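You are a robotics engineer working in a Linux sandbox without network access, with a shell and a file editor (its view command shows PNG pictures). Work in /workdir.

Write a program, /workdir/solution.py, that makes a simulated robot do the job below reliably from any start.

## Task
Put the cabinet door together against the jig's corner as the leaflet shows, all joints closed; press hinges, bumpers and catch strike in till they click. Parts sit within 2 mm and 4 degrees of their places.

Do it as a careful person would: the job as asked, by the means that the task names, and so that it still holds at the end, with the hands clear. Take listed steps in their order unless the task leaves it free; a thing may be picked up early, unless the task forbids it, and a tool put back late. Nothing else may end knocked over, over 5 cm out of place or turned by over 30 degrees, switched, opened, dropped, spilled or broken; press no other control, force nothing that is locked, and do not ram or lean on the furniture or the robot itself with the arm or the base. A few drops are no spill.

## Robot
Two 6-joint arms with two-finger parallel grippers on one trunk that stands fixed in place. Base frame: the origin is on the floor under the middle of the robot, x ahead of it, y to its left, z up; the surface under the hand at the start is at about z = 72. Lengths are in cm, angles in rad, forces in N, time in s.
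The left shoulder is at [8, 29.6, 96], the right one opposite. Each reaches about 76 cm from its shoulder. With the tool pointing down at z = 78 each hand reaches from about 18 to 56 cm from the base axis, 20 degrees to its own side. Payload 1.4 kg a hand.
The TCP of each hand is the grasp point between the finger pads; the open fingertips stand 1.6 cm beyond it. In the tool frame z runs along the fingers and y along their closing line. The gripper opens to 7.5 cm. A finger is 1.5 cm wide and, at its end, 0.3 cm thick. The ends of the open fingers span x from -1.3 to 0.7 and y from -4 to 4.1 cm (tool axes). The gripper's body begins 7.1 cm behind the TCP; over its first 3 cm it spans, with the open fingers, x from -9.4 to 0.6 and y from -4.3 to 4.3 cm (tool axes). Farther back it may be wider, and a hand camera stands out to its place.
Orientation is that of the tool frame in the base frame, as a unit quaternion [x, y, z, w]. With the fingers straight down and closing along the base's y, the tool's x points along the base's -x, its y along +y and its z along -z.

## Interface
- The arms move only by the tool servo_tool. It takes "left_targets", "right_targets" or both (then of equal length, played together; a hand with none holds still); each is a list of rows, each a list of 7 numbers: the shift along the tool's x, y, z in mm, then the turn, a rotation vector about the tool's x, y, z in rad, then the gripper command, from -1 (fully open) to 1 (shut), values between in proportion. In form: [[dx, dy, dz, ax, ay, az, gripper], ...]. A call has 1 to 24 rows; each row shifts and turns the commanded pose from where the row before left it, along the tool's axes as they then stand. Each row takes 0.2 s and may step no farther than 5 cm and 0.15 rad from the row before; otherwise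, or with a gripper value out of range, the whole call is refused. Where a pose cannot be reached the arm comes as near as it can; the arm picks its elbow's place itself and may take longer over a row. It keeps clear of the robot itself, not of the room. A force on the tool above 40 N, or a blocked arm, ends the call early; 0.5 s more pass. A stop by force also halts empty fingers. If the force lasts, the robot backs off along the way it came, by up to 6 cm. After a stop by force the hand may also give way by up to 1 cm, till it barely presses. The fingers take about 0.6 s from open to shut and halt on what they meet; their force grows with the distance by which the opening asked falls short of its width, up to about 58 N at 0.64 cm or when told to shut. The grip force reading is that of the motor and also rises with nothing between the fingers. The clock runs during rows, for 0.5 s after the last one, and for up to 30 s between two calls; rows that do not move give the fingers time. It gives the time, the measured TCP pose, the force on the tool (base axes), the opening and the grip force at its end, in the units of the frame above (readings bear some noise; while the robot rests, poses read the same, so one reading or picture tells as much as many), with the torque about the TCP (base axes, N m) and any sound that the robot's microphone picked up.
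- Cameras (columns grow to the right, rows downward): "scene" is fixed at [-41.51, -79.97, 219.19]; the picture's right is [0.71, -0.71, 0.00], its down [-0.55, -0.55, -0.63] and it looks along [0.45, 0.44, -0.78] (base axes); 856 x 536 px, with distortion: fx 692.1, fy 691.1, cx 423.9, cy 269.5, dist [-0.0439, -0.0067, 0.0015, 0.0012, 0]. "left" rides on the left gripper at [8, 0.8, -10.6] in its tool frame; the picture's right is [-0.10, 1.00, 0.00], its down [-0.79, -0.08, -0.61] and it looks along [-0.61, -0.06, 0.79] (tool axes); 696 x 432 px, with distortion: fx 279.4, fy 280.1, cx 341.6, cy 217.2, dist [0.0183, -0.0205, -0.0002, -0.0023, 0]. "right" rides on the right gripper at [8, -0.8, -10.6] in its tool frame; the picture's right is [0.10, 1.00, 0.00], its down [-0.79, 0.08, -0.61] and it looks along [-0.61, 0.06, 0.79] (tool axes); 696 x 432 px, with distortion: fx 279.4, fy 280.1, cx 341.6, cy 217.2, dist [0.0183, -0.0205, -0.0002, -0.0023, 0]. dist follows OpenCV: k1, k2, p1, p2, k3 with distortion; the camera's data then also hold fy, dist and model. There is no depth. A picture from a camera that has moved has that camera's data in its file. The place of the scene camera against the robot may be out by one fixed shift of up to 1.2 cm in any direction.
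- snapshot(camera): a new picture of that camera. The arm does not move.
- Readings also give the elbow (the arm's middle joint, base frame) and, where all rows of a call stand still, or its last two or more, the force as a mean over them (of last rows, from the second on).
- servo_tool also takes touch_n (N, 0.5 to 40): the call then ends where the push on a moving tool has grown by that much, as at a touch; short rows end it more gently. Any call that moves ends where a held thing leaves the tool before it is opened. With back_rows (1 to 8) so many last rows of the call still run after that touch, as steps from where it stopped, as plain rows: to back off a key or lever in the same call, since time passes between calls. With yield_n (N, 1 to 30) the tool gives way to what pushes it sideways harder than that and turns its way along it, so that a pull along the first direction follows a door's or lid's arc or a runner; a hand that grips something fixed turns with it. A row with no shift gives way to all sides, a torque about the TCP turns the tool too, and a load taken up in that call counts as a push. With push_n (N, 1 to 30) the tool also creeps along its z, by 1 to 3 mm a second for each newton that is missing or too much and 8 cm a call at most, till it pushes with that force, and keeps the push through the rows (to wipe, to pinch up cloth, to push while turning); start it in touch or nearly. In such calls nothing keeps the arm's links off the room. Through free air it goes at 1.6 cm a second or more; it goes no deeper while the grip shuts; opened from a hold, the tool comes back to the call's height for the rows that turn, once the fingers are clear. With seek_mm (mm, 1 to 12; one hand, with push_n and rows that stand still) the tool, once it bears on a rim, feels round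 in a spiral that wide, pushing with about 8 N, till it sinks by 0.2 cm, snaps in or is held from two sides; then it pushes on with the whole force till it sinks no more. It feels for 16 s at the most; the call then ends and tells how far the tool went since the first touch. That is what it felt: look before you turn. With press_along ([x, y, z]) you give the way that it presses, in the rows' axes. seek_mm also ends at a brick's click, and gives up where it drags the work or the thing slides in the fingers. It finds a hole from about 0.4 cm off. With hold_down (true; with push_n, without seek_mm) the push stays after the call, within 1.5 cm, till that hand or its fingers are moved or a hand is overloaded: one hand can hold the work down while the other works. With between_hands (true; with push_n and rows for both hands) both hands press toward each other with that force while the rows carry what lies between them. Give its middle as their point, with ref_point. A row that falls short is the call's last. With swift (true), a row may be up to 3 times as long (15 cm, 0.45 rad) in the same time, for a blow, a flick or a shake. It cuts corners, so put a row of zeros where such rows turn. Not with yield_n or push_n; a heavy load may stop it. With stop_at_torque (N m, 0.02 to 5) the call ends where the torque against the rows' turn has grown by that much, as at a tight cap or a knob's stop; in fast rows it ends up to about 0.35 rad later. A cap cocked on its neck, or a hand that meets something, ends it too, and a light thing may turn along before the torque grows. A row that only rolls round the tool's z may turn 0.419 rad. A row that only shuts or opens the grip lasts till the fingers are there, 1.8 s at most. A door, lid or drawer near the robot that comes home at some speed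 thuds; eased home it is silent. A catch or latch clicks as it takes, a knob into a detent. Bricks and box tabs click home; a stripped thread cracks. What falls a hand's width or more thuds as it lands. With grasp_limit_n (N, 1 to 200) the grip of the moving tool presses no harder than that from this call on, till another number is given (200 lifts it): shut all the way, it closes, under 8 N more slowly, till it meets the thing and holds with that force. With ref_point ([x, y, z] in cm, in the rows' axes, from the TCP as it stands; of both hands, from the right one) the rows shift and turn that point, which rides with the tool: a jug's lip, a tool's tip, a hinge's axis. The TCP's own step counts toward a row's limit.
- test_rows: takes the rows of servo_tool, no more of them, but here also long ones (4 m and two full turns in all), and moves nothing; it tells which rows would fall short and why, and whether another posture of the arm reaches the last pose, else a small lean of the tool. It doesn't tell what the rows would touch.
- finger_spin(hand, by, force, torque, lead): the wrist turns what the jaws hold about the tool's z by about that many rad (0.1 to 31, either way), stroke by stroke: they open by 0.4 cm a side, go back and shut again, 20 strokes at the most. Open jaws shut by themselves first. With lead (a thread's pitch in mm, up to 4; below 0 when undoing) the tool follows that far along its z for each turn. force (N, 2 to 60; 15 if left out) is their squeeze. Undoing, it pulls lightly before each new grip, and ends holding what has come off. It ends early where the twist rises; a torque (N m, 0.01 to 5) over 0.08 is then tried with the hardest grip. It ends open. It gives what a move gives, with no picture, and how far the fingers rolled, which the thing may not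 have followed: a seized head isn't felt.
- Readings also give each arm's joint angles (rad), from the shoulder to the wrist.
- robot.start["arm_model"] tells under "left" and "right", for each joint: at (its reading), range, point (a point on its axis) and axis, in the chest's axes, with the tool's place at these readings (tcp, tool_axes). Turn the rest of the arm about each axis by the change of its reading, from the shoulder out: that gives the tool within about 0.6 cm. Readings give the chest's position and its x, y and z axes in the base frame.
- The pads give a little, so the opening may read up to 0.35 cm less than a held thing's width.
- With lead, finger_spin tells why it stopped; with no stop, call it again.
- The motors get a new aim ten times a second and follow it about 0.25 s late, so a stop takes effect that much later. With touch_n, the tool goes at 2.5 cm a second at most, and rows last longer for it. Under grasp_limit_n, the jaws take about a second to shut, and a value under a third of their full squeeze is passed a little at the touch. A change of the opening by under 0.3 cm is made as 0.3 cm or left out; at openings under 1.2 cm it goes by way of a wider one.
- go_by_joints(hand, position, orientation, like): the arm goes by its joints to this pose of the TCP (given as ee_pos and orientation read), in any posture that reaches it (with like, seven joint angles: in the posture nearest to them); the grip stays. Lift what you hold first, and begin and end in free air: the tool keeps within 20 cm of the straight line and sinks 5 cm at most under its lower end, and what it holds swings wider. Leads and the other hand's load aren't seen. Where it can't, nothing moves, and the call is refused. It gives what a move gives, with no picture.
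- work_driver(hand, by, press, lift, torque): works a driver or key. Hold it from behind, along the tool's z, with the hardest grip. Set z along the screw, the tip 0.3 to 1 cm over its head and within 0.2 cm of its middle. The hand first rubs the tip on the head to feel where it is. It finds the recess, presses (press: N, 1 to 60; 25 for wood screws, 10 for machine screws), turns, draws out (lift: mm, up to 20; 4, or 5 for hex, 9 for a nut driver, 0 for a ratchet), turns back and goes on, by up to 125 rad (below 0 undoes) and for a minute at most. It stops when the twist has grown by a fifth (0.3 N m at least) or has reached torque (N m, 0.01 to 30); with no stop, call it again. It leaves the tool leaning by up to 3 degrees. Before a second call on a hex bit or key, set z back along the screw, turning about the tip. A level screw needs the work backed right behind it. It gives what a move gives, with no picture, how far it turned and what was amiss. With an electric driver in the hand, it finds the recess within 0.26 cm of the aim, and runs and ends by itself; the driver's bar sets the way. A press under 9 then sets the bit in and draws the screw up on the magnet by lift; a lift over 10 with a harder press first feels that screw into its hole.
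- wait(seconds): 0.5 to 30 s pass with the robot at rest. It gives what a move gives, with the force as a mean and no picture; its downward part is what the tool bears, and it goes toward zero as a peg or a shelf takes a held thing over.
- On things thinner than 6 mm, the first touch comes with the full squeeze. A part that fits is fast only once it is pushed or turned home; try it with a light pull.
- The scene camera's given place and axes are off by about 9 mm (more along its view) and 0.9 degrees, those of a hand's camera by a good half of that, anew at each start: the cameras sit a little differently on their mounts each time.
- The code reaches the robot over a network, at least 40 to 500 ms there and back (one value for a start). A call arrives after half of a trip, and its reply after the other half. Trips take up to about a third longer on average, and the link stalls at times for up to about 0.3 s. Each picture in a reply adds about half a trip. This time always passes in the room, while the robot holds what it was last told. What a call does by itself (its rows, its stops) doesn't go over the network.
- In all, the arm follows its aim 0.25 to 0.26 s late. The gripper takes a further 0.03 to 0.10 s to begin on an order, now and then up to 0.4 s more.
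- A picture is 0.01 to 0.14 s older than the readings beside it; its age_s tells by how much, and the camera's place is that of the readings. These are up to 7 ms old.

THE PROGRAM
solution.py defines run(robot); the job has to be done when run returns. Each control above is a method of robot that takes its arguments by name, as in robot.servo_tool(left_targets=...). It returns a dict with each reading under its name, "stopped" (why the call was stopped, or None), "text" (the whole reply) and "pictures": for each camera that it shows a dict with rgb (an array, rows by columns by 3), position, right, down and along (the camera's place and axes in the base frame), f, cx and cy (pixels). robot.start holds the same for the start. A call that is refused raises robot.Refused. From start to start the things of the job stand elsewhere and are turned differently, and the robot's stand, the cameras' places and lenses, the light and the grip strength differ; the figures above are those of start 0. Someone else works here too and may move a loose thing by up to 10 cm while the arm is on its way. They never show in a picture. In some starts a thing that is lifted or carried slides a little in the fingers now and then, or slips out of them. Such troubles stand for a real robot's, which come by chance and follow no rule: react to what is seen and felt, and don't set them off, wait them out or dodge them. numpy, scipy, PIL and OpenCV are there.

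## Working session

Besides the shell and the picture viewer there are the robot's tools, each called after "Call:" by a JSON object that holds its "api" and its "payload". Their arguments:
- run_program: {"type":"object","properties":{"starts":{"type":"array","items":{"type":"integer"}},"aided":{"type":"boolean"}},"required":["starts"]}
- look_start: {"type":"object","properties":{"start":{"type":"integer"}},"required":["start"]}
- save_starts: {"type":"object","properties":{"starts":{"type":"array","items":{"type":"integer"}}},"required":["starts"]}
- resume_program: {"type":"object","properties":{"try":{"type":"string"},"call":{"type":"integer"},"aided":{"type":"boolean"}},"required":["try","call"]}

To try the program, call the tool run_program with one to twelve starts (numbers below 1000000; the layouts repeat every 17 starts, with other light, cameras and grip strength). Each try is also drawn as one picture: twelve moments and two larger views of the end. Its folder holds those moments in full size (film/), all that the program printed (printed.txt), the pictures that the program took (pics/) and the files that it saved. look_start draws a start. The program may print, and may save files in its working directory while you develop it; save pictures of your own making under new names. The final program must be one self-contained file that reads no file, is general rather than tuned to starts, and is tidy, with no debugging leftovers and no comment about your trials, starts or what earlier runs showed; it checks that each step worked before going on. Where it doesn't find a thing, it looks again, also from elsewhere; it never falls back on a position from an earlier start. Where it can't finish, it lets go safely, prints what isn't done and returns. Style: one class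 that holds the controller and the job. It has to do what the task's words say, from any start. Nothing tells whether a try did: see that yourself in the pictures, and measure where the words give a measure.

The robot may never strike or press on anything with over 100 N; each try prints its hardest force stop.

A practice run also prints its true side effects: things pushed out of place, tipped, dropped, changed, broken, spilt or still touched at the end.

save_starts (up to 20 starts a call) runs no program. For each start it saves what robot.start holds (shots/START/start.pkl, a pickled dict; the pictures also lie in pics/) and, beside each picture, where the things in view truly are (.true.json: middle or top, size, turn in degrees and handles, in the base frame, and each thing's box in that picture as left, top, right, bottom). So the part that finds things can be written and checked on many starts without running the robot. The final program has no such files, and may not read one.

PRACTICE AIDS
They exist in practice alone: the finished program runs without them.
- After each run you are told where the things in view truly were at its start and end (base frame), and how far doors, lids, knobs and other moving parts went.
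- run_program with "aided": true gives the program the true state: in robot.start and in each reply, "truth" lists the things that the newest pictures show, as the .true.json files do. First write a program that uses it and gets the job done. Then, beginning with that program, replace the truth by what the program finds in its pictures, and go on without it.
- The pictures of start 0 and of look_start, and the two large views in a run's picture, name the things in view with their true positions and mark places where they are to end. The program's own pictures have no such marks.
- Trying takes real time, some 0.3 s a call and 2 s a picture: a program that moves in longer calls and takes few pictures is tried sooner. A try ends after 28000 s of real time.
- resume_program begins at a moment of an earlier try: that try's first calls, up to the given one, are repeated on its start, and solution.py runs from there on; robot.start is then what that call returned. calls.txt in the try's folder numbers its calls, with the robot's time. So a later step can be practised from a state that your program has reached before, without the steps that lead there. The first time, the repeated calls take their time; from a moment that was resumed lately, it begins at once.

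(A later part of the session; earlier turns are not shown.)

```bash
cd /workdir/dev; sed -n 1,450p src/60_handle.py
```

```text
    def survey(self):
        """Finds all parts and whatever is in the way, and lets the boards improve the calibration."""
        views = self.left.views + self.right.views
        leaflet = best_fit(LEAFLET, pose(grid([2], [-13, -11.5, -10], [BENCH])), views, loose(0.3, 0, 0, 1), 1)[0]
        self.things, self.wall = [thing_at(JIG, np.eye(4)), thing_at(LEAFLET, leaflet)], find_wall(views)
        self.anchors = self.things[:1]
        for kind in (*BOARDS, BLOCK):
            frame, score = self.spot(kind, views, BENCH_LOW, BENCH_HIGH, 3)[0]
            if score > 0.4:
                self.things.append(thing_at(kind, frame))
        for arm in self.arms:
            self.register(arm, [thing for thing in self.things[2:] if (thing.pose[1, 3] > 0) == (arm is self.left)])
        self.clutter = clutter(views, self.things, self.wall)
        views += self.sweep()
        for kind in (*BOARDS, *HARDWARE):
            if len(self.all(kind)) < (*BOARDS, *HARDWARE).count(kind):
                self.things.append(self.find(kind, views, BENCH_LOW, BENCH_HIGH) or self.search(kind))
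                self.clutter = clutter(views, self.things, self.wall)
        self.surveyed = True

    def others(self, *without):
        return [thing for thing in self.things if not any(thing is other for other in without)]

    def all(self, kind):
        return [thing for thing in self.things if thing.kind is kind]

    def sweep(self, distance=27):
        """Pictures of the whole bench from above."""
        return [view for spot in SWEEP for view in self.look(spot + np.zeros(3), distance)]

    def plain(self, kind, views, *without):
        """The views without the known things that could be taken for one of this kind."""
        alike = [thing for thing in self.others(*without) if thing.kind.colour in LOOK_ALIKE[kind.colour]]
        pieces = [piece for thing in alike for piece in placed(thing.kind, thing.pose)]
        pieces += FENCES + RACK if kind.colour == WOOD else wall_pieces(self.wall) if kind.colour != RUBBER else []
        return [masked(view, pieces) for view in views]

    def spot(self, kind, views, low, high, count):
        """Poses within these bounds at which the views seem to show a new thing of this kind, with their scores, the best first."""
        plain, fits = self.plain(kind, views), []
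        ground = self.heights(self.things[:2] if kind.rims is not None else [thing for thing in self.things if thing.kind.rims is not None])
        tall = (self.clutter > 3.5) & (self.surveyed or kind is not HINGE)  # a hinge counts as clutter till it is found
        ground = np.where(tall, self.clutter, np.maximum(ground, 0.2 if kind is PLANK else BENCH))
        for guess in proposals(kind, plain, low, high, ground, count):
            if kind.rims is None:
                guesses = likely_poses(kind, plain, guess, 2.5 if kind is HINGE else 1)[:None if self.surveyed else 4]
            else:
                guesses = list(guess @ turned(Z, [0, 180][:2 // len(kind.turns)]))
                if self.surveyed:  # once boards have been carried, one may have fallen onto something
                    guesses += [resting(kind, guess, self.heights(self.things)) for guess in guesses]
            frame, score = max((judged(kind, guess, views, plain) for guess in guesses), key=lambda fit: fit[1])
            fits.append((frame, 0 if under(tall, frame[:3, 3]) else score))
        if kind.rims is not None and max(score for _, score in fits) < 0.6:
            # A board's plan tells little of where it lies along its length.
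            shifts = pose(np.outer([-2.4, -1.2, 1.2, 2.4], kind.lengthwise))
            for i, (frame, _) in enumerate(fits):
                guesses = (frame @ shifts[:, None] @ turned(Z, [0, 180][:2 // len(kind.turns)])).reshape(-1, 4, 4)
                fits[i] = max(fits[i], *(judged(kind, guess, views, plain) for guess in guesses), key=lambda fit: fit[1])
        return sorted(fits, key=lambda fit: -fit[1])

    def find(self, kind, views, low, high, least=0.55):
        """A new thing of this kind within these bounds, or None. What the views leave in doubt gets a closer look."""
        best = None
        for frame, score in self.spot(kind, views, low, high, 4):
            self.note("find", kind.name, round(score, 2), frame[:3, 3], frame[:3, 2])
            if 0.3 < score < 0.66 and least < 0.6:
                middle = apply(frame, [kind.middle])[0]
                frame, score = self.spot(kind, self.look(middle, viewing_distance(kind), 2), middle[:2] - 3, middle[:2] + 3, 1)[0]
                self.note(" close", round(score, 2), frame[:3, 3], frame[:3, 2])
            if score > least:
                best, least = thing_at(kind, frame), score
        return best

    def search(self, kind):
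        for distance, least in ((32, 0.52), (24, 0.4)):
            thing = self.find(kind, self.sweep(distance), BENCH_LOW, BENCH_HIGH, least)
            if thing:
                return thing
        raise RuntimeError(f"no {kind.name} is seen")

    def find_again(self, thing):
        """Looks for a thing where it was last, then round there, then all over the bench."""
        kind, middle = thing.kind, apply(thing.pose, [thing.kind.middle])[0] * [1, 1, 0] + Z
        views = self.look(middle, viewing_distance(kind) + 2, 2)
        if kind.rims is None:
            frame, score = judged(kind, thing.pose, views, self.plain(kind, views, thing))
            self.note("again", kind.name, round(score, 2), frame[:3, 3])
            if score > 0.64:
                thing.pose = frame
                return
        elif self.confirm(thing, views, least=0.75) and marks_seen(kind, thing.pose, views) > -0.15:
            return
        others = self.things = self.others(thing)
        try:
            low, high = np.maximum(middle[:2] - 13, BENCH_LOW), np.minimum(middle[:2] + 13, BENCH_HIGH)
            thing.pose = (self.find(kind, views, low, high) or self.search(kind)).pose
        finally:
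            self.things = [*others, thing]

    # ------------------------------------------------------------ moving about and looking

    def heights(self, things):
        heights = np.full_like(self.clutter, BENCH)
        for thing in things:
            raise_map(heights, thing)
        return heights

    def relief(self, *without):
        """The height map of the bench, as grown() gives it, without these things and those in the hands."""
        return grown(np.maximum(self.clutter, self.heights(self.others(*without, self.left.held, self.right.held))))

    def travel(self, arm, goal):
        """Takes a hand through free air to a pose, with the other one out of its way."""
        other = self.right if arm is self.left else self.left
        if not other.parked:
            self.park(other)
        self.go(arm, goal)

    def go(self, arm, goal):
        load = apply(inv(arm.grasp), outline(arm.held.kind)) if arm.held else None
        for _ in range(3):
            arm.trim = arm.trim / 2
            free = self.move((arm, *route(arm, self.relief(), goal, load)[1:]), pace=2.5 if arm.held else 4)
            self.check_hold(arm)
            if self.reply["stopped"]:
                raise RuntimeError(f"the {arm.hand} hand was {self.reply['stopped']}")
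            if length(arm.tool[:3, 3] - goal[:3, 3]) > 1.5:
                self.rest(arm)
            if length(arm.tool[:3, 3] - goal[:3, 3]) <= 1.5:
                return
            self.note("OFF", twist_between(goal, arm.tool), free)
            if free:
                self.anchor(arm)
        raise RuntimeError(f"the {arm.hand} hand doesn't get where it is sent")

    def check_hold(self, arm):
        if arm.held and arm.opening < 0.5:
            raise RuntimeError(f"the {arm.held.kind.name} has slipped out")

    def look(self, point, distance, count=1):
        """Pictures of a point from about this distance, from as steeply above as can be, each from another side."""
        relief, views = self.relief(), []
        attitudes, distances = np.tile(ATTITUDES, (2, 1, 1)), np.repeat([distance, distance + 7], len(ATTITUDES))
        stands = pose(point) @ attitudes @ pose(-np.array([8, 0, -10.6]) - np.outer(distances, SIGHT))
        sights = apply(attitudes, [SIGHT])[:, 0]
        rays_back = point + 0.5 * Z - sights[:, None] * np.arange(1, 12)[:, None]
        costs = 8 * (1 + sights[:, 2]) + distances / 3 + 3 * (under(relief, rays_back)[..., 0] > rays_back[..., 2]).any(1)
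        costs = np.where(stands[:, 2, 3] > 6, costs, np.inf)
        costs = costs + [np.where(room(arm, relief, stands, arm.opening, in_flight=True) > 0.45, strain(arm, stands), np.inf)
                         for arm in self.arms]
        for _ in range(count):
            effort = [np.abs(joints_for(arm, stands) - arm.joints).max(1) / 2 + arm.parked for arm in self.arms]
            side, best = np.unravel_index((costs + effort).argmin(), costs.shape)
            if np.isinf(costs[side, best]):
                break
            self.travel(self.arms[side], stands[best])
            views.append(self.snapshot(self.arms[side]))
            costs += 6 * np.exp(-(length(sights - sights[best]) / 0.5) ** 2)
        return views

    def refit(self, thing, views, freedom, reach=0.6, least=None):
        """The pose near a thing's own that new pictures show it at, or None if they don't show it with this least score."""
        kind = exposed(thing, self.relief(thing))
        if kind.rims is not None:
            hardware = [piece for other in self.things if other.kind.rims is None for piece in placed(other.kind, other.pose)]
            views = [masked(view, hardware) for view in views]
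        plain = self.plain(kind, views, thing)
        frame, score, share = fitted(kind, thing.pose, views, plain, freedom, reach)
        if kind.rims is None and max(project(view, apply(frame, kind.points))[1].mean() for view in plain) < 0.4:
            score = max(score, share - 0.17)
        if kind.rims is not None and score < 0.6 and len(views) > 1:
            frame, score = max((frame, score), consensus(kind, frame, views, freedom), key=lambda fit: fit[1])
            self.note("  consensus %.2f>%.2f" % (share, score))
        if kind.rims is not None and score < 0.6 and not thing.home:
            # The board may have slid along itself or, as two views can tell, have come to lie on something.
            slid = frame @ pose(np.outer([-1.8, -0.9, 0, 0.9, 1.8], kind.lengthwise))
            other, better = best_fit(kind, slid, views, np.r_[freedom, (len(views) > 1) * loose(0, 0.5, 5, 0)], reach)
            self.note("  slid %.2f>%.2f" % (score, better), twist_between(frame, other))
            if better > score + 0.15:
                frame, score = other, better
        self.note("  fit", thing.kind.name, round(score, 2), round(share, 2), twist_between(thing.pose, frame), frame[:3, 3])
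        return frame if score > (least or (0.28 if kind.rims is None else 0.48)) else None

    def confirm(self, thing, views, freedom=None, **options):
        """Updates a thing's pose from new pictures; true if it is there."""
        if freedom is None:
            freedom = loose(0.6, 0, 0, 4 if thing.kind.rims is not None else 10 * (abs(thing.pose[2, 2]) < 0.9 or thing.kind is HINGE))
        frame = self.refit(thing, views, freedom, **options)
        if frame is not None:
            shift_to(thing, frame)
        return frame is not None

    def correction(self, view, spot):
        """The small move that puts a view right, by what it shows round a spot of the jig and of the boards fast in it."""
        rims = []
        for thing in self.anchors:
            points, directions = np.moveaxis(exposed(thing, self.relief(thing)).rims, 1, 0)
            rims.append(np.stack([apply(thing.pose, points) - spot, directions @ thing.pose[:3, :3].T], 1))
        hiding = [piece for thing in self.others(*self.anchors) for piece in placed(thing.kind, thing.pose)]
        frame, share = fit_edges(SimpleNamespace(colour=WOOD, rims=np.concatenate(rims), lengthwise=0 * X), pose(spot), [masked(view, hiding)],
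                                 loose(0.2, 0.25, 0.4, 0.4), 0.5)
        self.note("  anchor %.2f" % share, twist_between(pose(spot), frame) * np.repeat([1, 57], 3))
        return pose(spot) @ inv(frame) if share > 0.35 else np.eye(4)

    def gauge(self, thing, arm=None):
        """Measures where a board lies in the jig, from where this hand is or else from above."""
        def shown(views, reach, least):
            for view in views:
                view.pose = self.correction(view, thing.pose[:3, 3]) @ view.pose
            return self.confirm(thing, views, reach=reach, least=least)

        if not (arm and shown([self.snapshot(arm)], 0.6, 0.58) or shown(self.look(thing.pose[:3, 3], 24, 2), 1.2, 0.3 if thing.home else 0.42)):
            raise RuntimeError(f"the {thing.kind.name} isn't where it was")
        if tilted(thing.pose):
            raise RuntimeError(f"the {thing.kind.name} doesn't lie flat")

    def note(self, *words):
        print(f"[{self.reply['time']:.0f}]", *words)

    # ------------------------------------------------------------ carrying

    def stages(self, thing, relief):
        """Poses at which the thing could be put down for a new grip: on flat, free places before the robot.

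        Hardware stays off the jig, but it may wait on the finished door: a bumper on the planks, the rest on the rails.
        """
        kind, places = thing.kind, grid(np.arange(-24, 0, 2.5), np.arange(-55.4, 26, 2.3), [0])
        places[:, 2] = under(relief, places)[:, 0]
        places = places[under(relief, places)[:, 5] < places[:, 2] + 0.7]
        x, _, z = places.T
        on_door = self.all(CATCH_STILE)[0].home & (np.abs(x + 11.5) < 3) & (np.abs(z - (1.22 if kind is BUMPER else 1.9)) < 0.05)
        on_floor, chosen = np.isclose(z, BENCH, atol=0.01) | np.isclose(z, 0, atol=0.01), []
        for index, rest in enumerate(kind.rests[:2 if kind is BUMPER else 3]):
            poses = pose(places)[:, None] @ turned(Z, np.arange(0, 360, 30)) @ rest
            points, feet = apply(poses, outline(kind)), apply(rest, outline(kind))[:, 2] < 0.3
            ground = under(relief, points) - z[:, None, None, None]
            fits = on_floor[:, None] & (points[..., 0].min(-1) > -29) & (kind.rims is not None or ~near_jig(points, 2.5))
            fits |= on_door[:, None] & (index == 0)
            fits &= (ground[..., 3].max(-1) < 0.05) & (ground[..., feet, 0].min(-1) > -0.05)
            worth = np.where(fits.any(1), fits.mean(1), -9) - 0.02 * length(places - apply(base_of(self.left), [[37, 0, 72]]))
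            for _ in range(5):
                best = worth.argmax()
                chosen.append(poses[best][fits[best]])
                worth[length(places - places[best]) < max(9, length(kind.points[:, :2]).max())] = -99
        return np.concatenate(chosen)

    def plan(self, thing, goals, penalties, aside=False, skews=(0,), spacing=7.5):
        """The first step of the cheapest way to one of the goals: the hand, its grasp and opening, and where to let go.

        A thing that is to go aside, or is taken askew by one of these angles about the vertical, is only laid down again.
        """
        kind, (grasps, costs, widths) = thing.kind, grasps_of(thing.kind, spacing)
        relief, around = self.relief(thing), self.relief()
        turns, blind, (lie, sink) = kind.turns, 6 if kind is HINGE else 14, levelled(thing)
        goals, penalties = (goals[:, None] @ turns).reshape(-1, 4, 4), np.repeat(penalties, len(turns))
        failures = np.zeros((2, 1, len(grasps)))
        for step in thing.tried:
            unlike = length(twist_between(step.grasp, grasps) * np.repeat([0.7, 3], 3))
            failures[int(step.arm is self.right)] += 3 * np.exp(-unlike ** 2)

        def holding(frames, relief, spare, blindness=0):
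            tools = frames[:, None] @ grasps
            efforts = np.full((2, *tools.shape[:2]), np.inf)
            for (arm, effort), width in itertools.product(zip(self.arms, efforts), np.unique(widths)):
                level = (widths == width) & (np.abs(tools[..., 2, 1]) < 0.3)
                effort[level] = awkwardness(arm, relief, tools[level], min(width + spare, FULL_OPENING))
            return efforts + blindness * (kind.rims is None) * (1 + tools[..., 2, :3] @ RAY) ** 2

        def taking(skew):
            pivot = pose(apply(thing.pose, [4.4 * Z if kind is HINGE else kind.middle])[0])
            starts = pivot @ turned(Z, skew) @ inv(pivot) @ lie @ turns
            spares = np.array([0.6, 1.1, 1.9, 2.8]) + abs(skew) * length(kind.points).max() ** 0.5 / 42
            extra = 30 * (starts[:, None] @ grasps)[..., 2, 1] ** 2 + abs(skew) / 8 + costs + failures
            extra = np.where(np.isinf(holding(starts, relief, 0)) | (widths < 1.3) & (skew != 0), np.inf, extra)
            return np.stack([holding(starts, around, spare, blind) + extra for spare in spares], 1), starts, spares, skew

        takes, starts, spares, skew = min(map(taking, skews), key=lambda way: way[0].min())
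        first = takes.min((1, 2))
        if np.isinf(first.min()):
            return None
        stops, remaining, holds = goals, penalties, holding(goals, relief, 0.35, 4)
        if kind.rims is None:
            holds += (12 if kind is HINGE else 24) * (1 + (goals[:, None] @ grasps)[..., 2, 2])
        if aside or skew or (first[:, None] + holds + remaining[:, None]).min() > 17:
            stages = self.stages(thing, relief)
            between_holds = holding(stages, relief, 1.1, 1)
            stops, holds = np.concatenate([goals, stages]), np.concatenate([holds, between_holds], 1)
            retakes = between_holds + blind * (kind.rims is None) * (1 + (stages[:, None] @ grasps)[..., 2, :3] @ RAY) ** 2 + costs + 8
            remaining = np.r_[penalties, np.full(len(stages), np.inf)]
            for _ in range(3):
                remaining[len(goals):] = (retakes + (holds + remaining[:, None]).min(1)[:, None]).min((0, 2))
            remaining[:len(goals)] += np.inf if aside or skew else 0
            remaining[(skew != 0) & (np.abs(stops[:, 2, 2] - thing.pose[2, 2]) > 0.3)] = np.inf
        total = first[:, None] + holds + remaining[:, None]
        side, stop, grasp = np.unravel_index(total.argmin(), total.shape)
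        spare, start = np.unravel_index(takes[side, :, :, grasp].argmin(), takes.shape[1:3])
        self.note("plan", kind.name, self.arms[side].hand[0], "%.1f = %.1f+%.1f+%.1f+%.1f" % (total.min(), first[side, grasp] - costs[grasp], costs[grasp], holds[side, stop, grasp], remaining[stop]), "GOAL" if stop < len(goals) else "stage", stops[stop][:3, 3].round(1), stops[stop][2, 2].round(1),
                  "z", (starts[start] @ grasps[grasp])[:3, 2].round(2), (stops[stop] @ grasps[grasp])[:3, 2].round(2), "cam", (starts[start] @ grasps[grasp])[2, 0].round(1), (stops[stop] @ grasps[grasp])[2, 0].round(1), "w", widths[grasp], spares[spare].round(1), "SKEW %d" % skew if skew else "")
        if np.isinf(total.min()):
            return None
        return SimpleNamespace(thing=thing, arm=self.arms[side], grasp=grasps[grasp],
                               take=inv(thing.pose) @ pose(-sink * Z) @ starts[start] @ grasps[grasp],
                               width=widths[grasp], opening=widths[grasp] + spares[spare],
                               askew=skew != 0, release=stops[stop], last=stop < len(goals), cost=total.min())

    def descend(self, arm, goal, height):
        """Brings the tool straight down to the goal, correcting it at this height; returns how far off it stays."""
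        self.move((arm, pose(height * Z) @ goal), pace=1)
        self.settle(arm, pose(height * Z) @ goal)
        self.move((arm, goal), pace=0.4)
        return length(arm.tool[:3, 3] - goal[:3, 3])

    def hover(self, arm, tool, height):
        """The pose this high over another. Where the arm's reach ends, it is drawn back in the fingers' plane, or else lower."""
        rises, backs = grid(np.linspace(height, 2, 8), [0, 0.15, -0.15, 0.3, -0.3, 0.5, -0.5]).T
        poses = pose(np.outer(rises, Z) + np.outer(rises * backs, unit(np.cross(tool[:3, 1], Z)))) @ tool
        return poses[np.argmax(slack(joints_for(arm, poses)) > 0.04)]

    def touch(self, arm, tool):
        """Lowers the tool till it bears lightly on what it should meet at this pose; returns how much higher that is."""
        self.descend(arm, pose(-0.6 * Z) @ tool, 1.3)
        if arm.tool[2, 3] < tool[2, 3] - 0.35:
            self.move((arm, pose(-1.1 * Z) @ tool), pace=0.4)
        return arm.tool[2, 3] - tool[2, 3]

    def relax(self, arm):
        """Takes the force off the tool where it is."""
        arm.lead = np.zeros(6)
        self.move((arm, arm.tool))

    def lift(self, arm, height):
        self.move((arm, self.hover(arm, arm.tool, height)), pace=1)

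    def sight(self, thing, step):
        """Brings the hand over a thing and measures it; returns the last view, or None if the thing isn't there.

        A board is seen from higher up first, to have its ends in view; from close by its marks show which way round it lies.
        """
        arm, kind, tool = step.arm, thing.kind, thing.pose @ step.take
        height = max(5 + 2.5 * min(tool[2, 0], 0), top_of(thing) + 1 - tool[2, 3] - lowest(tool))
        for higher in [0] if kind.rims is None else [8, 0]:
            self.travel(arm, self.hover(arm, tool, height + higher))
            view = self.snapshot(arm)
            if not self.confirm(thing, [view], loose(0.6, 0.1, 2, 10) if kind is HINGE else None):
                return None
        if not near_goal(thing) and marks_seen(kind, thing.pose, [view]) < -0.15:
            self.note("TURNED ROUND", kind.name)
            thing.pose = thing.pose @ turned(Z, 180)
        return view

    def pick(self, thing, step):
        """Takes a thing as planned; false if it lies too far from where the plan had it."""
        arm, before, kind, self.step = step.arm, thing.pose, thing.kind, step
        self.set_fingers(step.opening, arm)
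        for looked in (False, True):
            view = self.sight(thing, step)
            if not view and not looked:
                self.find_again(thing)
            if length(twist_between(before, thing.pose) * [1, 1, 0, 2.5, 2.5, 2.5]) > 0.7:
                return False
            if view:
                break
        tool, heights = thing.pose @ step.take, apply(thing.pose, kind.points)[:, 2]
        tips = tool[2, 3] + lowest(tool)
        height = min(heights.max() - tips, 1.5) + 0.4
        if kind is BUMPER and tips < heights.min() + 0.6:
            self.descend(arm, tool, height)
            thing.pose = pose(self.touch(arm, pose((heights.min() - tips) * Z) @ tool) * Z) @ thing.pose
            self.note(" ground", thing.pose[2, 3] - before[2, 3])
            self.confirm(thing, [self.snapshot(arm), *[view] * bool(view)], loose(0.4, 0.05, 0, 10 * (abs(thing.pose[2, 2]) < 0.9)))
            tool, height = thing.pose @ step.take, 0.6
        self.descend(arm, tool, height)
        trim = arm.trim
        if self.settle(arm, tool, 0.15) > (0.7 if tips < heights.min() + 0.7 else 0.5):
            raise RuntimeError(f"the fingers don't get round the {kind.name}")
        if arm.tool[2, 3] > tool[2, 3] + 0.2 and tips < heights.min() + 0.7:  # the fingertips stand on the ground
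            tool, arm.trim = pose((arm.tool[2, 3] - tool[2, 3] - 0.1) * Z) @ tool, trim
            self.note(" stands", tool[2, 3] + lowest(tool) - tips)
            self.move((arm, pose(0.2 * Z) @ tool))
        off = inv(tool) @ arm.tool
        self.set_fingers(0, arm)
        self.note(" closed", arm.opening, twist_between(tool, arm.tool))
        excess = arm.opening + 0.1 - step.width
        if not (abs(excess) < 1 if step.askew else (-0.14 if step.width == 1.4 else -0.35) < excess < 0.35):
            self.set_fingers(step.opening, arm)
            raise RuntimeError(f"the fingers missed the {kind.name}")
        arm.held, arm.grasp, arm.origin = thing, step.grasp @ pose(off[:3, 3] * (X + Z), rotvec(off) * Y), tool @ inv(step.grasp)
        if near_goal(thing):  # it has to come out of the grooves before it can rise
            out = pose(np.minimum((thing.goal - thing.pose)[:3, 3] - [1, 1.3, 0], 0) * (X + Y))
            arm.origin = out @ arm.origin
            self.move((arm, out @ arm.tool), pace=0.4)
        self.lift(arm, 4)
        self.check_grasp(arm)
        return True

    def check_grasp(self, arm):
        """Measures how the thing lies in the fingers. How far a small one is from the camera cannot be seen."""
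        thing, zero = arm.held, np.zeros(3)
        size = length(thing.kind.points).max()
        pivot = 0.08 if size > 2 else 0.05 * (1 - (arm.grasp[2, :3] @ RAY) ** 2)
        freedom = np.array([[*0.3 * np.cross(Y, RAY), *zero], [*min(0.3, size / 50) * RAY, *zero], [*0.03 * Y, *zero],
                            [*zero, *0.005 * X], [*zero, *pivot * Y], [*zero, *0.005 * Z]]) @ np.kron(np.eye(2), arm.tool[:3, :3].T)
        freedom = freedom @ carried(apply(arm.tool, [Z])[0], thing.pose[:3, 3]).T
        found = self.confirm(thing, [self.snapshot(arm)], freedom, least=0.55 if thing.kind is HINGE else None)
        arm.grasp = inv(thing.pose) @ arm.tool
        self.note(" in hand", found, arm.opening, arm.grasp[:3, 3])
        self.check_hold(arm)

    def release(self, arm):
        """Lets go of the held thing where it is, and lifts the hand clear."""
        self.relax(arm)
        thing, arm.held = arm.held, None
        self.set_fingers(arm.opening + 0.7, arm)
        self.lift(arm, np.clip(top_of(thing) - arm.tool[2, 3] + 3, 4, 6))

    def put(self, arm, place):
        thing = arm.held
        self.travel(arm, self.hover(arm, place @ arm.grasp, 3))
        self.check_grasp(arm)
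        higher = self.touch(arm, place @ arm.grasp)
        self.note(" put", round(higher, 2), twist_between(place, thing.pose))
        self.release(arm)
        thing.pose = nudged(place, twist_between(place, thing.pose) * [1, 1, 0, 0, 0, 1])

    def fetch(self, thing, goals, penalties, aside=False):
        """Takes a thing in a grasp that gets it to one of the goals, putting it down on the way as needed."""
        for count in range(8):
            points = apply(thing.pose, thing.kind.points)
            thing.pose = pose(max(under(self.relief(thing), points)[:, 0].min() - points[:, 2].min(), 0) * Z) @ thing.pose
            step = self.plan(thing, goals, penalties, aside)
            if step is None and thing.kind.rims is None:
                step = self.plan(thing, goals, penalties, aside, np.arange(-60, 61, 10), 3)
            if step is None:
                self.loosen(thing, goals, count % 3 + (3.5 if thing.kind is HINGE else 1.5))
            elif self.pick(thing, step):
                if step.last or aside:
                    return step
                self.put(step.arm, step.release)
                if step.askew:
                    self.find_again(thing)
        raise RuntimeError(f"no hand gets the {thing.kind.name} to its place")

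    def loosen(self, thing, goals, least):
        """Moves a thing that no hand can take to a goal, by at least this much, to the nearest place where one can."""
        kind, relief = thing.kind, self.relief(thing)
        grasps, costs, widths = grasps_of(kind, 7.5)
        shifts = np.multiply.outer(least + np.array([0, 1.5, 3.5, 6, 8.5]), apply(turned(Z, np.arange(0, 360, 22.5)), [X])).reshape(-1, 3)
        edge = apply(thing.pose, outline(kind))
        edge = edge[under(relief, edge)[:, 1] < edge[:, 2] + 0.5]
```

```bash
cd /workdir/dev; sed -n 451,900p src/60_handle.py
```

```text
        swept = edge + np.multiply.outer(np.linspace(0.4, 1, 6), shifts)[:, :, None]
        ground = under(relief, edge)[:, 0].max()
        shifts = shifts[(under(relief, swept)[..., 1].max((0, 2)) < ground + 0.05) & (swept[-1, :, :, 0].min(1) > -30)]
        tools, efforts = (thing.pose @ kind.turns)[:, None] @ grasps, []
        level = (np.abs(tools[..., 2, 1]) < 0.3) & (tools[..., 2, 2] < -0.4)
        for arm in self.arms:
            ends = awkwardness(arm, relief, (goals[:, None] @ kind.turns).reshape(-1, 1, 4, 4) @ grasps, widths[0] + 0.35)
            further = np.broadcast_to(costs + ends.min(0, initial=15), level.shape)[level]
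            efforts.append(awkwardness(arm, relief, pose(shifts)[:, None] @ tools[level], widths[0] + 1.1) + further)
        if not len(shifts):
            raise RuntimeError(f"no hand gets at the {kind.name}")
        unease = np.min([length(to_ease(arm, thing.pose[:3, 3] + shifts)) for arm in self.arms], 0)
        efforts = np.minimum(np.min(efforts, (0, 2), initial=np.inf), 50 + unease / 2) + 0.6 * length(shifts)
        self.note(" loosen", np.sort(efforts)[:6], shifts[efforts.argsort()][:6, :2].round(1).tolist())
        self.drag(thing, shifts[efforts.argmin()])
        self.find_again(thing)

    # ------------------------------------------------------------ hardware

    def insert(self, step, stile, seat):
        """Feels the held part into its hole, a point in the stile's frame, by drawing it across toward the jig's corner.

        Where it catches, it is rocked in under a rising push.
        """
        arm, thing, before = step.arm, step.arm.held, self.clicks
        tip, upright = thing.kind.points[:, 2].min() * Z, pose(turn=rotvec(inv(stile.pose) @ step.release))
        above = self.hover(arm, step.release @ arm.grasp, 3)
        if stile.kind is CATCH_STILE:
            self.travel(arm, above)
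            self.gauge(stile, arm)
        self.travel(arm, above)
        self.check_grasp(arm)
        closing = unit((step.release @ arm.grasp)[:3, 1] * (X + Y))
        way, side, _ = turned(Z, np.clip((np.degrees(np.arctan2(closing[0], -closing[1])) + 45) % 180 - 45, 15, 75))[:3, :3].T
        frame, aim = stile.pose, np.zeros(3)

        def tool_at(shift, turn=(0, 0, 0)):
            return pose(shift + aim) @ frame @ pose(seat, turn) @ upright @ pose(-tip) @ arm.grasp

        def offset():
            return apply(thing.pose, [tip])[0] - apply(frame, [seat])[0]

        def depth():
            return level - apply(thing.pose, [tip])[0, 2]

        def rock_in():
            turns = np.radians([0 * Z, 5 * Z, -5 * Z, 3 * side, 3 * way, -3 * way, -3 * side, 0 * Z])
            for push, turn in zip((3.5, 5, 6, 7, 7, 7, 7, 2.5), turns):
                if depth() > -0.42 * tip[2] or self.clicks > before or push > 6 and depth() < 0.1:
                    return
                self.move((arm, tool_at(offset() - aim - 0.5 * Z, turn)), pace=0.4, force=0.3 * way - push * Z)
                self.note(" wiggled", push, offset() @ np.array([way, side, Z]).T, "%.2f" % depth())

        self.touch(arm, tool_at(-0.9 * way))
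        for attempt, aside in enumerate((0, 0, 0.15, -0.15, 0.3, 0, -0.3, 0.45, -0.45)):
            view = self.snapshot(arm)
            seen = self.refit(stile, [view], loose(0.4, 0.4, 0.5, 1))
            frame = frame if seen is None else seen
            if attempt == 0:
                thing.pose = pose(-offset()[2] * Z) @ thing.pose
                self.confirm(thing, [view], np.array([[*0.3 * np.cross(closing, Z), 0, 0, 0]]), reach=0.4)
                arm.grasp, level = inv(thing.pose) @ arm.tool, apply(thing.pose, [tip])[0, 2]
            start = aside * side - 0.35 * way
            self.note(" at", offset() @ np.array([way, side, Z]).T, "way", way, "turn", np.degrees(rotvec(thing.pose @ inv(frame @ upright))))
            self.relax(arm)
            self.move((arm, pose(0.6 * Z) @ arm.tool, tool_at(start + 0.5 * (side + way) + 1.2 * Z), tool_at(start + 0.5 * Z),
                       tool_at(start - 0.15 * Z)), pace=0.4)
            self.note(" touched", aside, offset() @ np.array([way, side, Z]).T, "%.2f" % depth())
            self.move((arm, tool_at(start - 0.3 * Z)), force=0.7 * way - 2 * Z)
            for drag in (1.3, 2, 3):
                self.move((arm, tool_at(start + drag * 0.45 * way - 0.45 * Z)), pace=0.1, force=drag * way - 2 * Z)
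                self.note(" swept", offset() @ np.array([way, side, Z]).T, "%.2f" % depth())
                if depth() > 0.12 or drag > 1.3 and offset() @ way < 0.5:
                    rock_in()
                if depth() > 0.12 or offset() @ way > 0.5:
                    break
            self.check_hold(arm)
            if depth() > (0.5 if thing.kind is HINGE else 0.22) or self.clicks > before:
                shift_to(stile, pose(np.minimum(offset(), 0) * (X + Y)) @ stile.pose)
                return
            aim -= 0.5 * (offset() @ side - aside) * side
        raise RuntimeError(f"the {thing.kind.name} doesn't go into its hole")

    def bear_down(self, arm, tool):
        """Presses straight down at a pose, harder and harder till there is a click or the fingertips slip off.

        An arm that is long held far off its command counts as blocked, so the hardest push is a short one.
        A held part would slide in the fingers under that, so only bare fingertips give it.
        """
        before = self.clicks
        give = np.abs(bearing(arm, forward(arm.hand, joints_for(arm, tool)), Z) / STIFFNESS).max()
        for force in np.linspace(6, min(0.16 / give, 22 if arm.held else 30), 5):
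            free = self.move((arm, tool), force=-force * Z)
            self.note(" press", round(force), twist_between(tool, arm.tool)[:3], self.reply[f"{arm.hand}_ft_force"])
            if self.clicks > before or not free or not arm.held and arm.tool[2, 3] < tool[2, 3] - 0.5:
                return
        if not arm.held:
            self.play((arm, reachable_steps(arm.command, self.commands(arm, np.array([tool, tool]), -48 * Z)[[-1] * 8])))
            self.note(" jab", twist_between(tool, arm.tool)[:3], self.reply[f"{arm.hand}_ft_force"])

    def fingertips_on(self, thing, spots, attitudes=ATTITUDES, opening=0):
        """The hand that can best bear down on each of these spots of a thing, and its pose with the fingertips at the origin."""
        tips = apply(attitudes, finger_points(0, FINGER[:1], np.linspace(0, 1, 5)).reshape(-1, 3))
        weights = np.exp(-12 * (tips[..., 2:] - tips[..., 2:].min(1, keepdims=True)))
        pads = (tips * weights).sum(1) / weights.sum(1) * (X + Y) + np.outer(lowest(attitudes), Z)
        bases, relief = pose(-pads) @ attitudes, self.relief(thing)
        tools = pose(spots)[:, None] @ bases
        levers = length(apply(bases, [WRIST + LINKS[4]])[:, 0, :2])
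        costs = [(awkwardness(arm, relief, tools, opening) + 9 * (room(arm, relief - 9, pose([-1, 0, -5]) @ tools, 0) < 0.3)).max(0)
                 + levers + 10 * attitudes[:, 2, 1] ** 2 + 3 * arm.parked + np.abs(joints_for(arm, tools[0]) - arm.joints).max(1)
                 for arm in self.arms]
        side, best = np.unravel_index(np.argmin(costs), np.shape(costs))
        self.note(" fingertips", side, attitudes[best][:3, 2].round(2), np.min(costs).round(1))
        if np.isinf(np.min(costs)):
            raise RuntimeError(f"no hand can bear down on the {thing.kind.name}")
        return self.arms[side], bases[best]

    def press(self, thing, stile, shifts):
        """Presses a piece of hardware with the fingertips, at these shifts from its middle, till it clicks.

        They bear on its head, or on a hinge's plate either side of its arm.
        """
        if thing.kind is HINGE:
            top, attitudes, opening = [-0.6, 0, 0.4], aimed(0, 0, 0, *grid([0, 180], np.arange(-45, 61, 5)).T), 3.6
        else:
            top, attitudes, opening = (thing.kind.points[:, 2].max() + 0.2) * Z, ATTITUDES, 0
        before, spot = self.clicks, apply(thing.pose, [top])
        arm, base = self.fingertips_on(thing, spot, attitudes, opening)
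        self.set_fingers(3.6, arm)
        height = min(top_of(thing) - spot[0, 2] + 4, 8)

        def approach():
            self.travel(arm, self.hover(arm, pose(spot[0]) @ base, height))
            self.move((arm, self.hover(arm, pose(spot[0]) @ base, 3)), pace=1)

        approach()
        view = self.snapshot(arm)
        seen = self.refit(stile, [view], loose(0.6, 0.4, 0, 2), 0.8)
        error = np.eye(4) if seen is None else seen @ inv(stile.pose)
        view.pose = pose(-0.1 * Z) @ inv(error) @ view.pose
        frame = self.refit(thing, [view], loose(0.15, 0.08, 0, 0))
        if frame is None:
            thing.home = self.refit(thing, self.look(spot[0], 20, 2), loose(0.4, 0.2, 0, 0), least=0.42) is not None
            if not thing.home:
                raise RuntimeError(f"the {thing.kind.name} isn't in its hole")
            frame = thing.pose
            approach()
        self.set_fingers(opening, arm)
        for tool in error @ pose(spot + shifts + 0.7 * (frame - thing.pose)[:3, 3] * (X + Y)) @ base:
            for _ in range(2):
                self.descend(arm, pose(-0.2 * Z) @ tool, 0.8)
                if length((arm.tool - tool)[:2] @ np.r_[FINGERTIP, 1]) < 0.15:
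                    break
            self.bear_down(arm, pose(-0.3 * Z) @ tool)
            self.relax(arm)
            if self.clicks > before:
                break
        self.lift(arm, height)

    def drag(self, thing, shift):
        """Draws a thing over the bench with the shut fingertips: pressed on a board's middle, or hooked over a piece of hardware."""
        kind, way = thing.kind, unit(shift)
        spot = apply(thing.pose, [kind.pieces[0].mean(0) + 0.8 * X * (kind is CATCH_STILE)])[0]
        top = under(grown(self.heights([thing])), spot)[4]
        if kind.rims is None:
            stroke = spot - 1.2 * way + np.outer([0, 0.5, 1], shift)
            stroke[:, 2], push = max(under(self.relief(thing), stroke)[:, 4].max() + 0.7, top - 1.6), 2
        else:
            stroke = spot + np.outer([0, 1], shift)
            stroke[:, 2], push = top, 6
        arm, base = self.fingertips_on(thing, stroke, np.concatenate([ATTITUDES, FLAT_ATTITUDES]))
        tool, before = pose([*stroke[0, :2], top]) @ base, apply(thing.pose, [kind.middle])[0]
        self.set_fingers(0, arm)
        self.travel(arm, self.hover(arm, tool, 3))
        if self.confirm(thing, [self.snapshot(arm)]):
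            tool = pose((apply(thing.pose, [kind.middle])[0] - before) * (X + Y)) @ tool
        self.note(" touched", self.touch(arm, tool), top, arm.joints)
        start = arm.tool
        self.move((arm, pose(-0.4 * Z) @ start), force=-push * Z)
        for pull in np.array([0.35, 0.6, 0.85]) * push:
            self.move((arm, pose(shift - 0.4 * Z) @ start), pace=0.5, force=pull * way - push * Z)
            self.note(" dragged", shift, twist_between(start, arm.tool))
            if (arm.tool - start)[:3, 3] @ way > length(shift) - 0.3:
                break
        self.move((arm, pose(-0.2 * Z) @ arm.tool), force=-0.7 * push * Z)
        self.relax(arm)
        shift_to(thing, pose((arm.tool - start)[:3, 3] * (X + Y)) @ thing.pose)
        self.lift(arm, 5)

    # ------------------------------------------------------------ pushing

    def behind(self, thing, way, travel):
        """Brings the shut fingertips down behind a board; returns the hand and the pose at which they would meet it."""
        kind, relief, around = thing.kind, self.relief(thing), self.relief()
        along, side = np.round(way @ thing.pose[:3, :3]), np.cross(Z, way)
        piece = min(kind.pieces, key=lambda piece: (piece @ along).min())
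        face = apply(thing.pose, [along * (piece @ along).min()])[0]
        floor = max(under(around, face - 0.7 * way)[0], 0) + 0.3
        tips = apply(ATTITUDES, gripper_points(0)[0][:176]) + np.outer(floor - lowest(ATTITUDES), Z)[:, None]
        ahead = np.where(tips[..., 2] < apply(thing.pose, piece)[:, 2].max() + 0.1, tips @ way, -9)
        lead, touching = ahead.max(1), ahead > ahead.max(1, keepdims=True) - 0.05
        middle = (tips @ side * touching).sum(1) / touching.sum(1)
        width = np.where(touching, tips @ side - middle[:, None], 0).max(1)
        overhang = lead - ahead.max(1, where=tips[..., 2] < floor + 0.4, initial=-9)
        asides = np.array([[0.3], [0.8]])
        tools = pose(face * (X + Y) - np.outer(lead, way) - np.outer(middle, side) + np.outer(floor - lowest(ATTITUDES), Z)
                     - asides[..., None] * (X + Y - np.abs(way))) @ ATTITUDES
        starts, ends = pose(-0.7 * way) @ tools, pose((travel - 0.8) * way) @ tools
        costs = np.array([awkwardness(arm, around, starts, 0) + awkwardness(arm, relief, ends, 0, 1) + 2 * arm.parked
                          + np.abs(joints_for(arm, starts) - arm.joints).max(-1) / 2 for arm in self.arms])
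        costs += 4 * (1 + ATTITUDES[:, 2, 2]) + 20 * overhang - width + asides
        hand, *best = np.unravel_index(costs.argmin(), costs.shape)
        if np.isinf(costs.min()):
            raise RuntimeError(f"no hand can push the {kind.name}")
        arm, tool = self.arms[hand], tools[tuple(best)]
        self.note(" push", kind.name, way, arm.hand, "cost", costs.min().round(1), "tool", tool[:3, 2], tool[:3, 0], "aside", best[0], "travel %.2f" % travel)
        self.set_fingers(0, arm)
        self.travel(arm, self.hover(arm, pose(-0.7 * way) @ tool, 3))
        self.descend(arm, pose(-0.7 * way) @ tool, 0.6)
        return arm, tool

    def push(self, thing, way, force):
        """Pushes a board along x or y to its goal: till it stands against this force, or with no force by sight."""
        start, travel = thing.pose, (thing.goal - thing.pose)[:3, 3] @ way
        if not force and travel < -0.2:
            return
        arm, tool = self.behind(thing, way, travel)
        end = pose(travel * way) @ tool

        def short():
            return (end - arm.tool)[:3] @ np.r_[FINGERTIP, 1] @ way

        if force:
            self.move((arm, end), pace=0.5, force=way)
            self.move((arm, end), force=force * way)
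            self.note(" pushed", twist_between(end, arm.tool))
        else:
            aim = pose(-0.45 * way) @ end
            self.move((arm, aim), pace=0.4)
            thing.pose = pose(max(travel - short(), 0) * way) @ start
            view, tip = self.snapshot(arm), apply(arm.tool, [FINGERTIP])[0]
            end = pose((0.05 + (tip - apply(self.correction(view, tip), [tip])[0]) @ way) * way) @ end
            while 0.04 < short() and (aim - end)[:3, 3] @ way < 1.5:
                aim = pose(np.clip(0.7 * short(), 0.06, 0.4) * way) @ aim
                self.move((arm, aim), pace=0.4)
                self.note("  short %.2f" % short(), twist_between(aim, arm.tool)[:3])
        shift_to(thing, pose(max(travel - max(short(), 0), 0) * way + way[0] * (thing.goal - start)[2, 3] * Z) @ start)
        met = short() > -0.6
        self.move((arm, pose(-0.5 * way) @ arm.tool), pace=1)
        self.lift(arm, 4)
        self.gauge(thing, arm if met else None)

    # ------------------------------------------------------------ the steps of the job

    def let_go(self):
        """Frees the hands and lifts them; a held thing is laid down where it was taken from."""
        for arm in self.arms:
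            if arm.held and arm.opening > 0.5 and not arm.held.home:
                self.relax(arm)
                self.lift(arm, 4)
                self.put(arm, arm.origin)
            elif arm.held:
                self.release(arm)
            elif arm.tool[2, 3] < 8:
                self.relax(arm)
                self.lift(arm, 4)

    def attempt(self, step, thing, *details):
        """Does a step with a thing. If it fails, the hands let go, the thing is looked for, and the step begins anew."""
        for count in range(6):
            try:
                if count:
                    self.let_go()
                    if thing.home:
                        return
                    self.find_again(thing)
                return step(thing, *details)
            except self.troubles as error:
                self.note("FAILED", repr(error))
                if self.step and self.step.thing is thing:
                    thing.tried.append(self.step)
                if count == 5:
                    raise

    def choose(self, kind, goals):
        """Of the loose things of a kind, the one that lies on top and is the easiest to take to a goal."""
        def effort(thing):
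            step = self.plan(thing, goals, np.zeros(len(goals)))
            return (step.cost if step else 99) - 30 * top_of(thing) * (kind is PLANK)

        things = [thing for thing in self.all(kind) if not thing.home]
        return min(things, key=effort) if len(things) > 1 else things[0]

    def put_aside(self, thing):
        """Takes a piece of hardware off the jig."""
        _, stile, seat = next(row for row in SEATS if row[0] is thing.kind)
        goal = next(row[1] for row in DOOR if row[0] is stile) @ pose([seat])
        step = self.fetch(thing, goal, np.zeros(1), aside=True)
        self.put(step.arm, step.release)

    def seated(self, thing):
        """Whether a board is in its place; if it doesn't seem so, it is measured again from above."""
        def within():
            self.note("SEATED", thing.kind.name, twist_between(thing.goal, thing.pose) * np.repeat([1, 57], 3))
            play = 0.5 if thing.kind is PLANK else 0.3
            return (np.abs(twist_between(thing.goal, thing.pose)) < [play, play, 0.3, 0.1, 0.1, 0.04]).all()

        if not within():
            self.gauge(thing)
        return within()

    def fit_board(self, thing, offsets, pushes):
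        """Lays a board into the jig and pushes it home."""
        goal = thing.goal
        off = min(length(twist_between(goal, frame) * np.repeat([1, 15], 3)) for frame in thing.pose @ thing.kind.turns)
        if off > length(offsets[0]) + 0.5 or tilted(thing.pose) or (thing.pose - goal)[2, 3] > offsets[0][2] + 0.45:
            step = self.fetch(thing, pose(offsets) @ goal, np.arange(len(offsets)))
            self.put(step.arm, step.release)
            self.gauge(thing, step.arm)
        thing.pose = min(thing.pose @ thing.kind.turns, key=lambda frame: length(rotvec(frame @ inv(goal))))
        for _ in range(2):
            for way, force in pushes:
                self.push(thing, way, force)
            if self.seated(thing):
                thing.pose, thing.home = goal, True
                return
        raise RuntimeError(f"the {thing.kind.name} doesn't go home")

    def mount(self, thing, stile, seat):
        """Puts a piece of hardware into its hole, unless it is there, and presses it till it clicks."""
        before = self.clicks
        try:
            if not thing.home:
                step = self.fetch(thing, pose([[0, 0, 0 if thing.kind is HINGE else 0.4]]) @ stile.pose @ pose(seat), np.zeros(1))
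                self.insert(step, stile, seat)
                thing.home = True
                if thing.kind is HINGE and self.clicks == before:
                    self.bear_down(step.arm, pose(-0.2 * Z) @ step.arm.tool)
                self.release(step.arm)
            thing.pose = stile.pose @ pose(seat)
            for shifts in PRESSES:
                if self.clicks == before:
                    self.press(thing, stile, shifts)
        finally:
            if self.clicks > before:
                thing.home = thing.clicked = True

    def clear_jig(self):
        for thing in self.things[2:]:
            if thing.kind in HARDWARE and near_jig(apply(thing.pose, thing.kind.points), 0):
                self.attempt(self.put_aside, thing)

    def build(self):
        for kind, goal, offsets, pushes in DOOR[sum(thing.home for thing in self.things):]:
            thing = self.choose(kind, pose(offsets) @ goal)
            thing.goal = goal
            self.attempt(self.fit_board, thing, offsets, pushes)
            if len(self.anchors) < 3:
                self.anchors.append(thing)
            self.checkpoint(f"b{sum(thing.home for thing in self.things)}")

    def fit_hardware(self):
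        """Mounts all hardware. While a click is lacking, or one piece was heard to pop out, they are pressed again."""
        fittings = []
        for kind, stile, seat in SEATS[sum(len(thing.riders) for thing in self.things):]:
            stile = self.all(stile)[0]
            thing = self.choose(kind, stile.pose @ pose([seat]))
            fittings.append((thing, stile, np.array(seat)))
            self.attempt(self.mount, *fittings[-1])
            thing.pose = stile.pose @ pose(seat)
            stile.riders.append(thing)
            self.checkpoint(f"h{sum(len(thing.riders) for thing in self.things)}")
        for fitting in sorted(fittings, key=lambda fitting: fitting[0].clicked):
            if self.clicks - self.pops < len(SEATS):
                self.attempt(self.mount, *fitting)

    def checkpoint(self, name):
        pass

    def close_up(self):
        """Pushes the frame together again, as fitting the hardware may have drawn it apart, and measures it."""
        hinge_stile, catch_stile = self.all(HINGE_STILE) + self.all(CATCH_STILE)
        for _ in range(3):
            try:
                self.gauge(catch_stile)
                if not self.seated(catch_stile):
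                    self.gauge(hinge_stile)
                for stile, way in ((hinge_stile, Y), (catch_stile, Y), (catch_stile, X)):
                    self.push(stile, way, 5)
                rail = min(self.all(RAIL), key=lambda rail: rail.pose[1, 3])
                self.gauge(rail)
                if rail.pose[1, 3] < rail.goal[1, 3] - 0.15:
                    self.push(rail, Y, 0)
                if all(map(self.seated, (hinge_stile, rail, catch_stile))):
                    return
            except self.troubles as error:
                self.note("FAILED", repr(error))
                self.let_go()
        raise RuntimeError("the frame's joints don't stay closed")

    def park(self, arm):
        side = HANDS[arm.hand]
        self.go(arm, base_of(arm) @ aimed(26, 50 * side, 92, 35 * side))
        arm.parked = True

    def leave(self):
        """Frees the hands after a failure. What cannot be laid back is lowered onto whatever is under it."""
        with contextlib.suppress(*self.troubles):
            self.let_go()
        for arm in self.arms:
            with contextlib.suppress(*self.troubles):
                if arm.held:
                    points = apply(arm.held.pose, outline(arm.held.kind))
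                    self.touch(arm, pose((under(self.relief(), points)[:, 0] - points[:, 2]).max() * Z) @ arm.tool)
                    self.release(arm)

    def run(self):
        try:
            self.calibrate_cameras()
            self.calibrate_arms()
            self.survey()
            self.checkpoint("cal")
            self.clear_jig()
            self.checkpoint("clear")
            self.build()
            self.fit_hardware()
            self.close_up()
            if self.clicks - self.pops < len(SEATS):
                raise RuntimeError("not all of the hardware was heard to click in")
            print("The door is together, and its hardware has clicked in.")
        except self.troubles as error:
            missing = [kind.name for kind in (*BOARDS, *HARDWARE)]
            for thing in self.things:
                if thing.clicked if thing.kind.rims is None else thing.home:
                    missing.remove(thing.kind.name)
            print(f"Not done: {error}. Still to be fitted: {', '.join(missing) or 'nothing'}.")
            self.checkpoint("x")
            self.leave()
        self.checkpoint("end")
        for arm in self.arms:
            with contextlib.suppress(*self.troubles):
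                self.park(arm)
```

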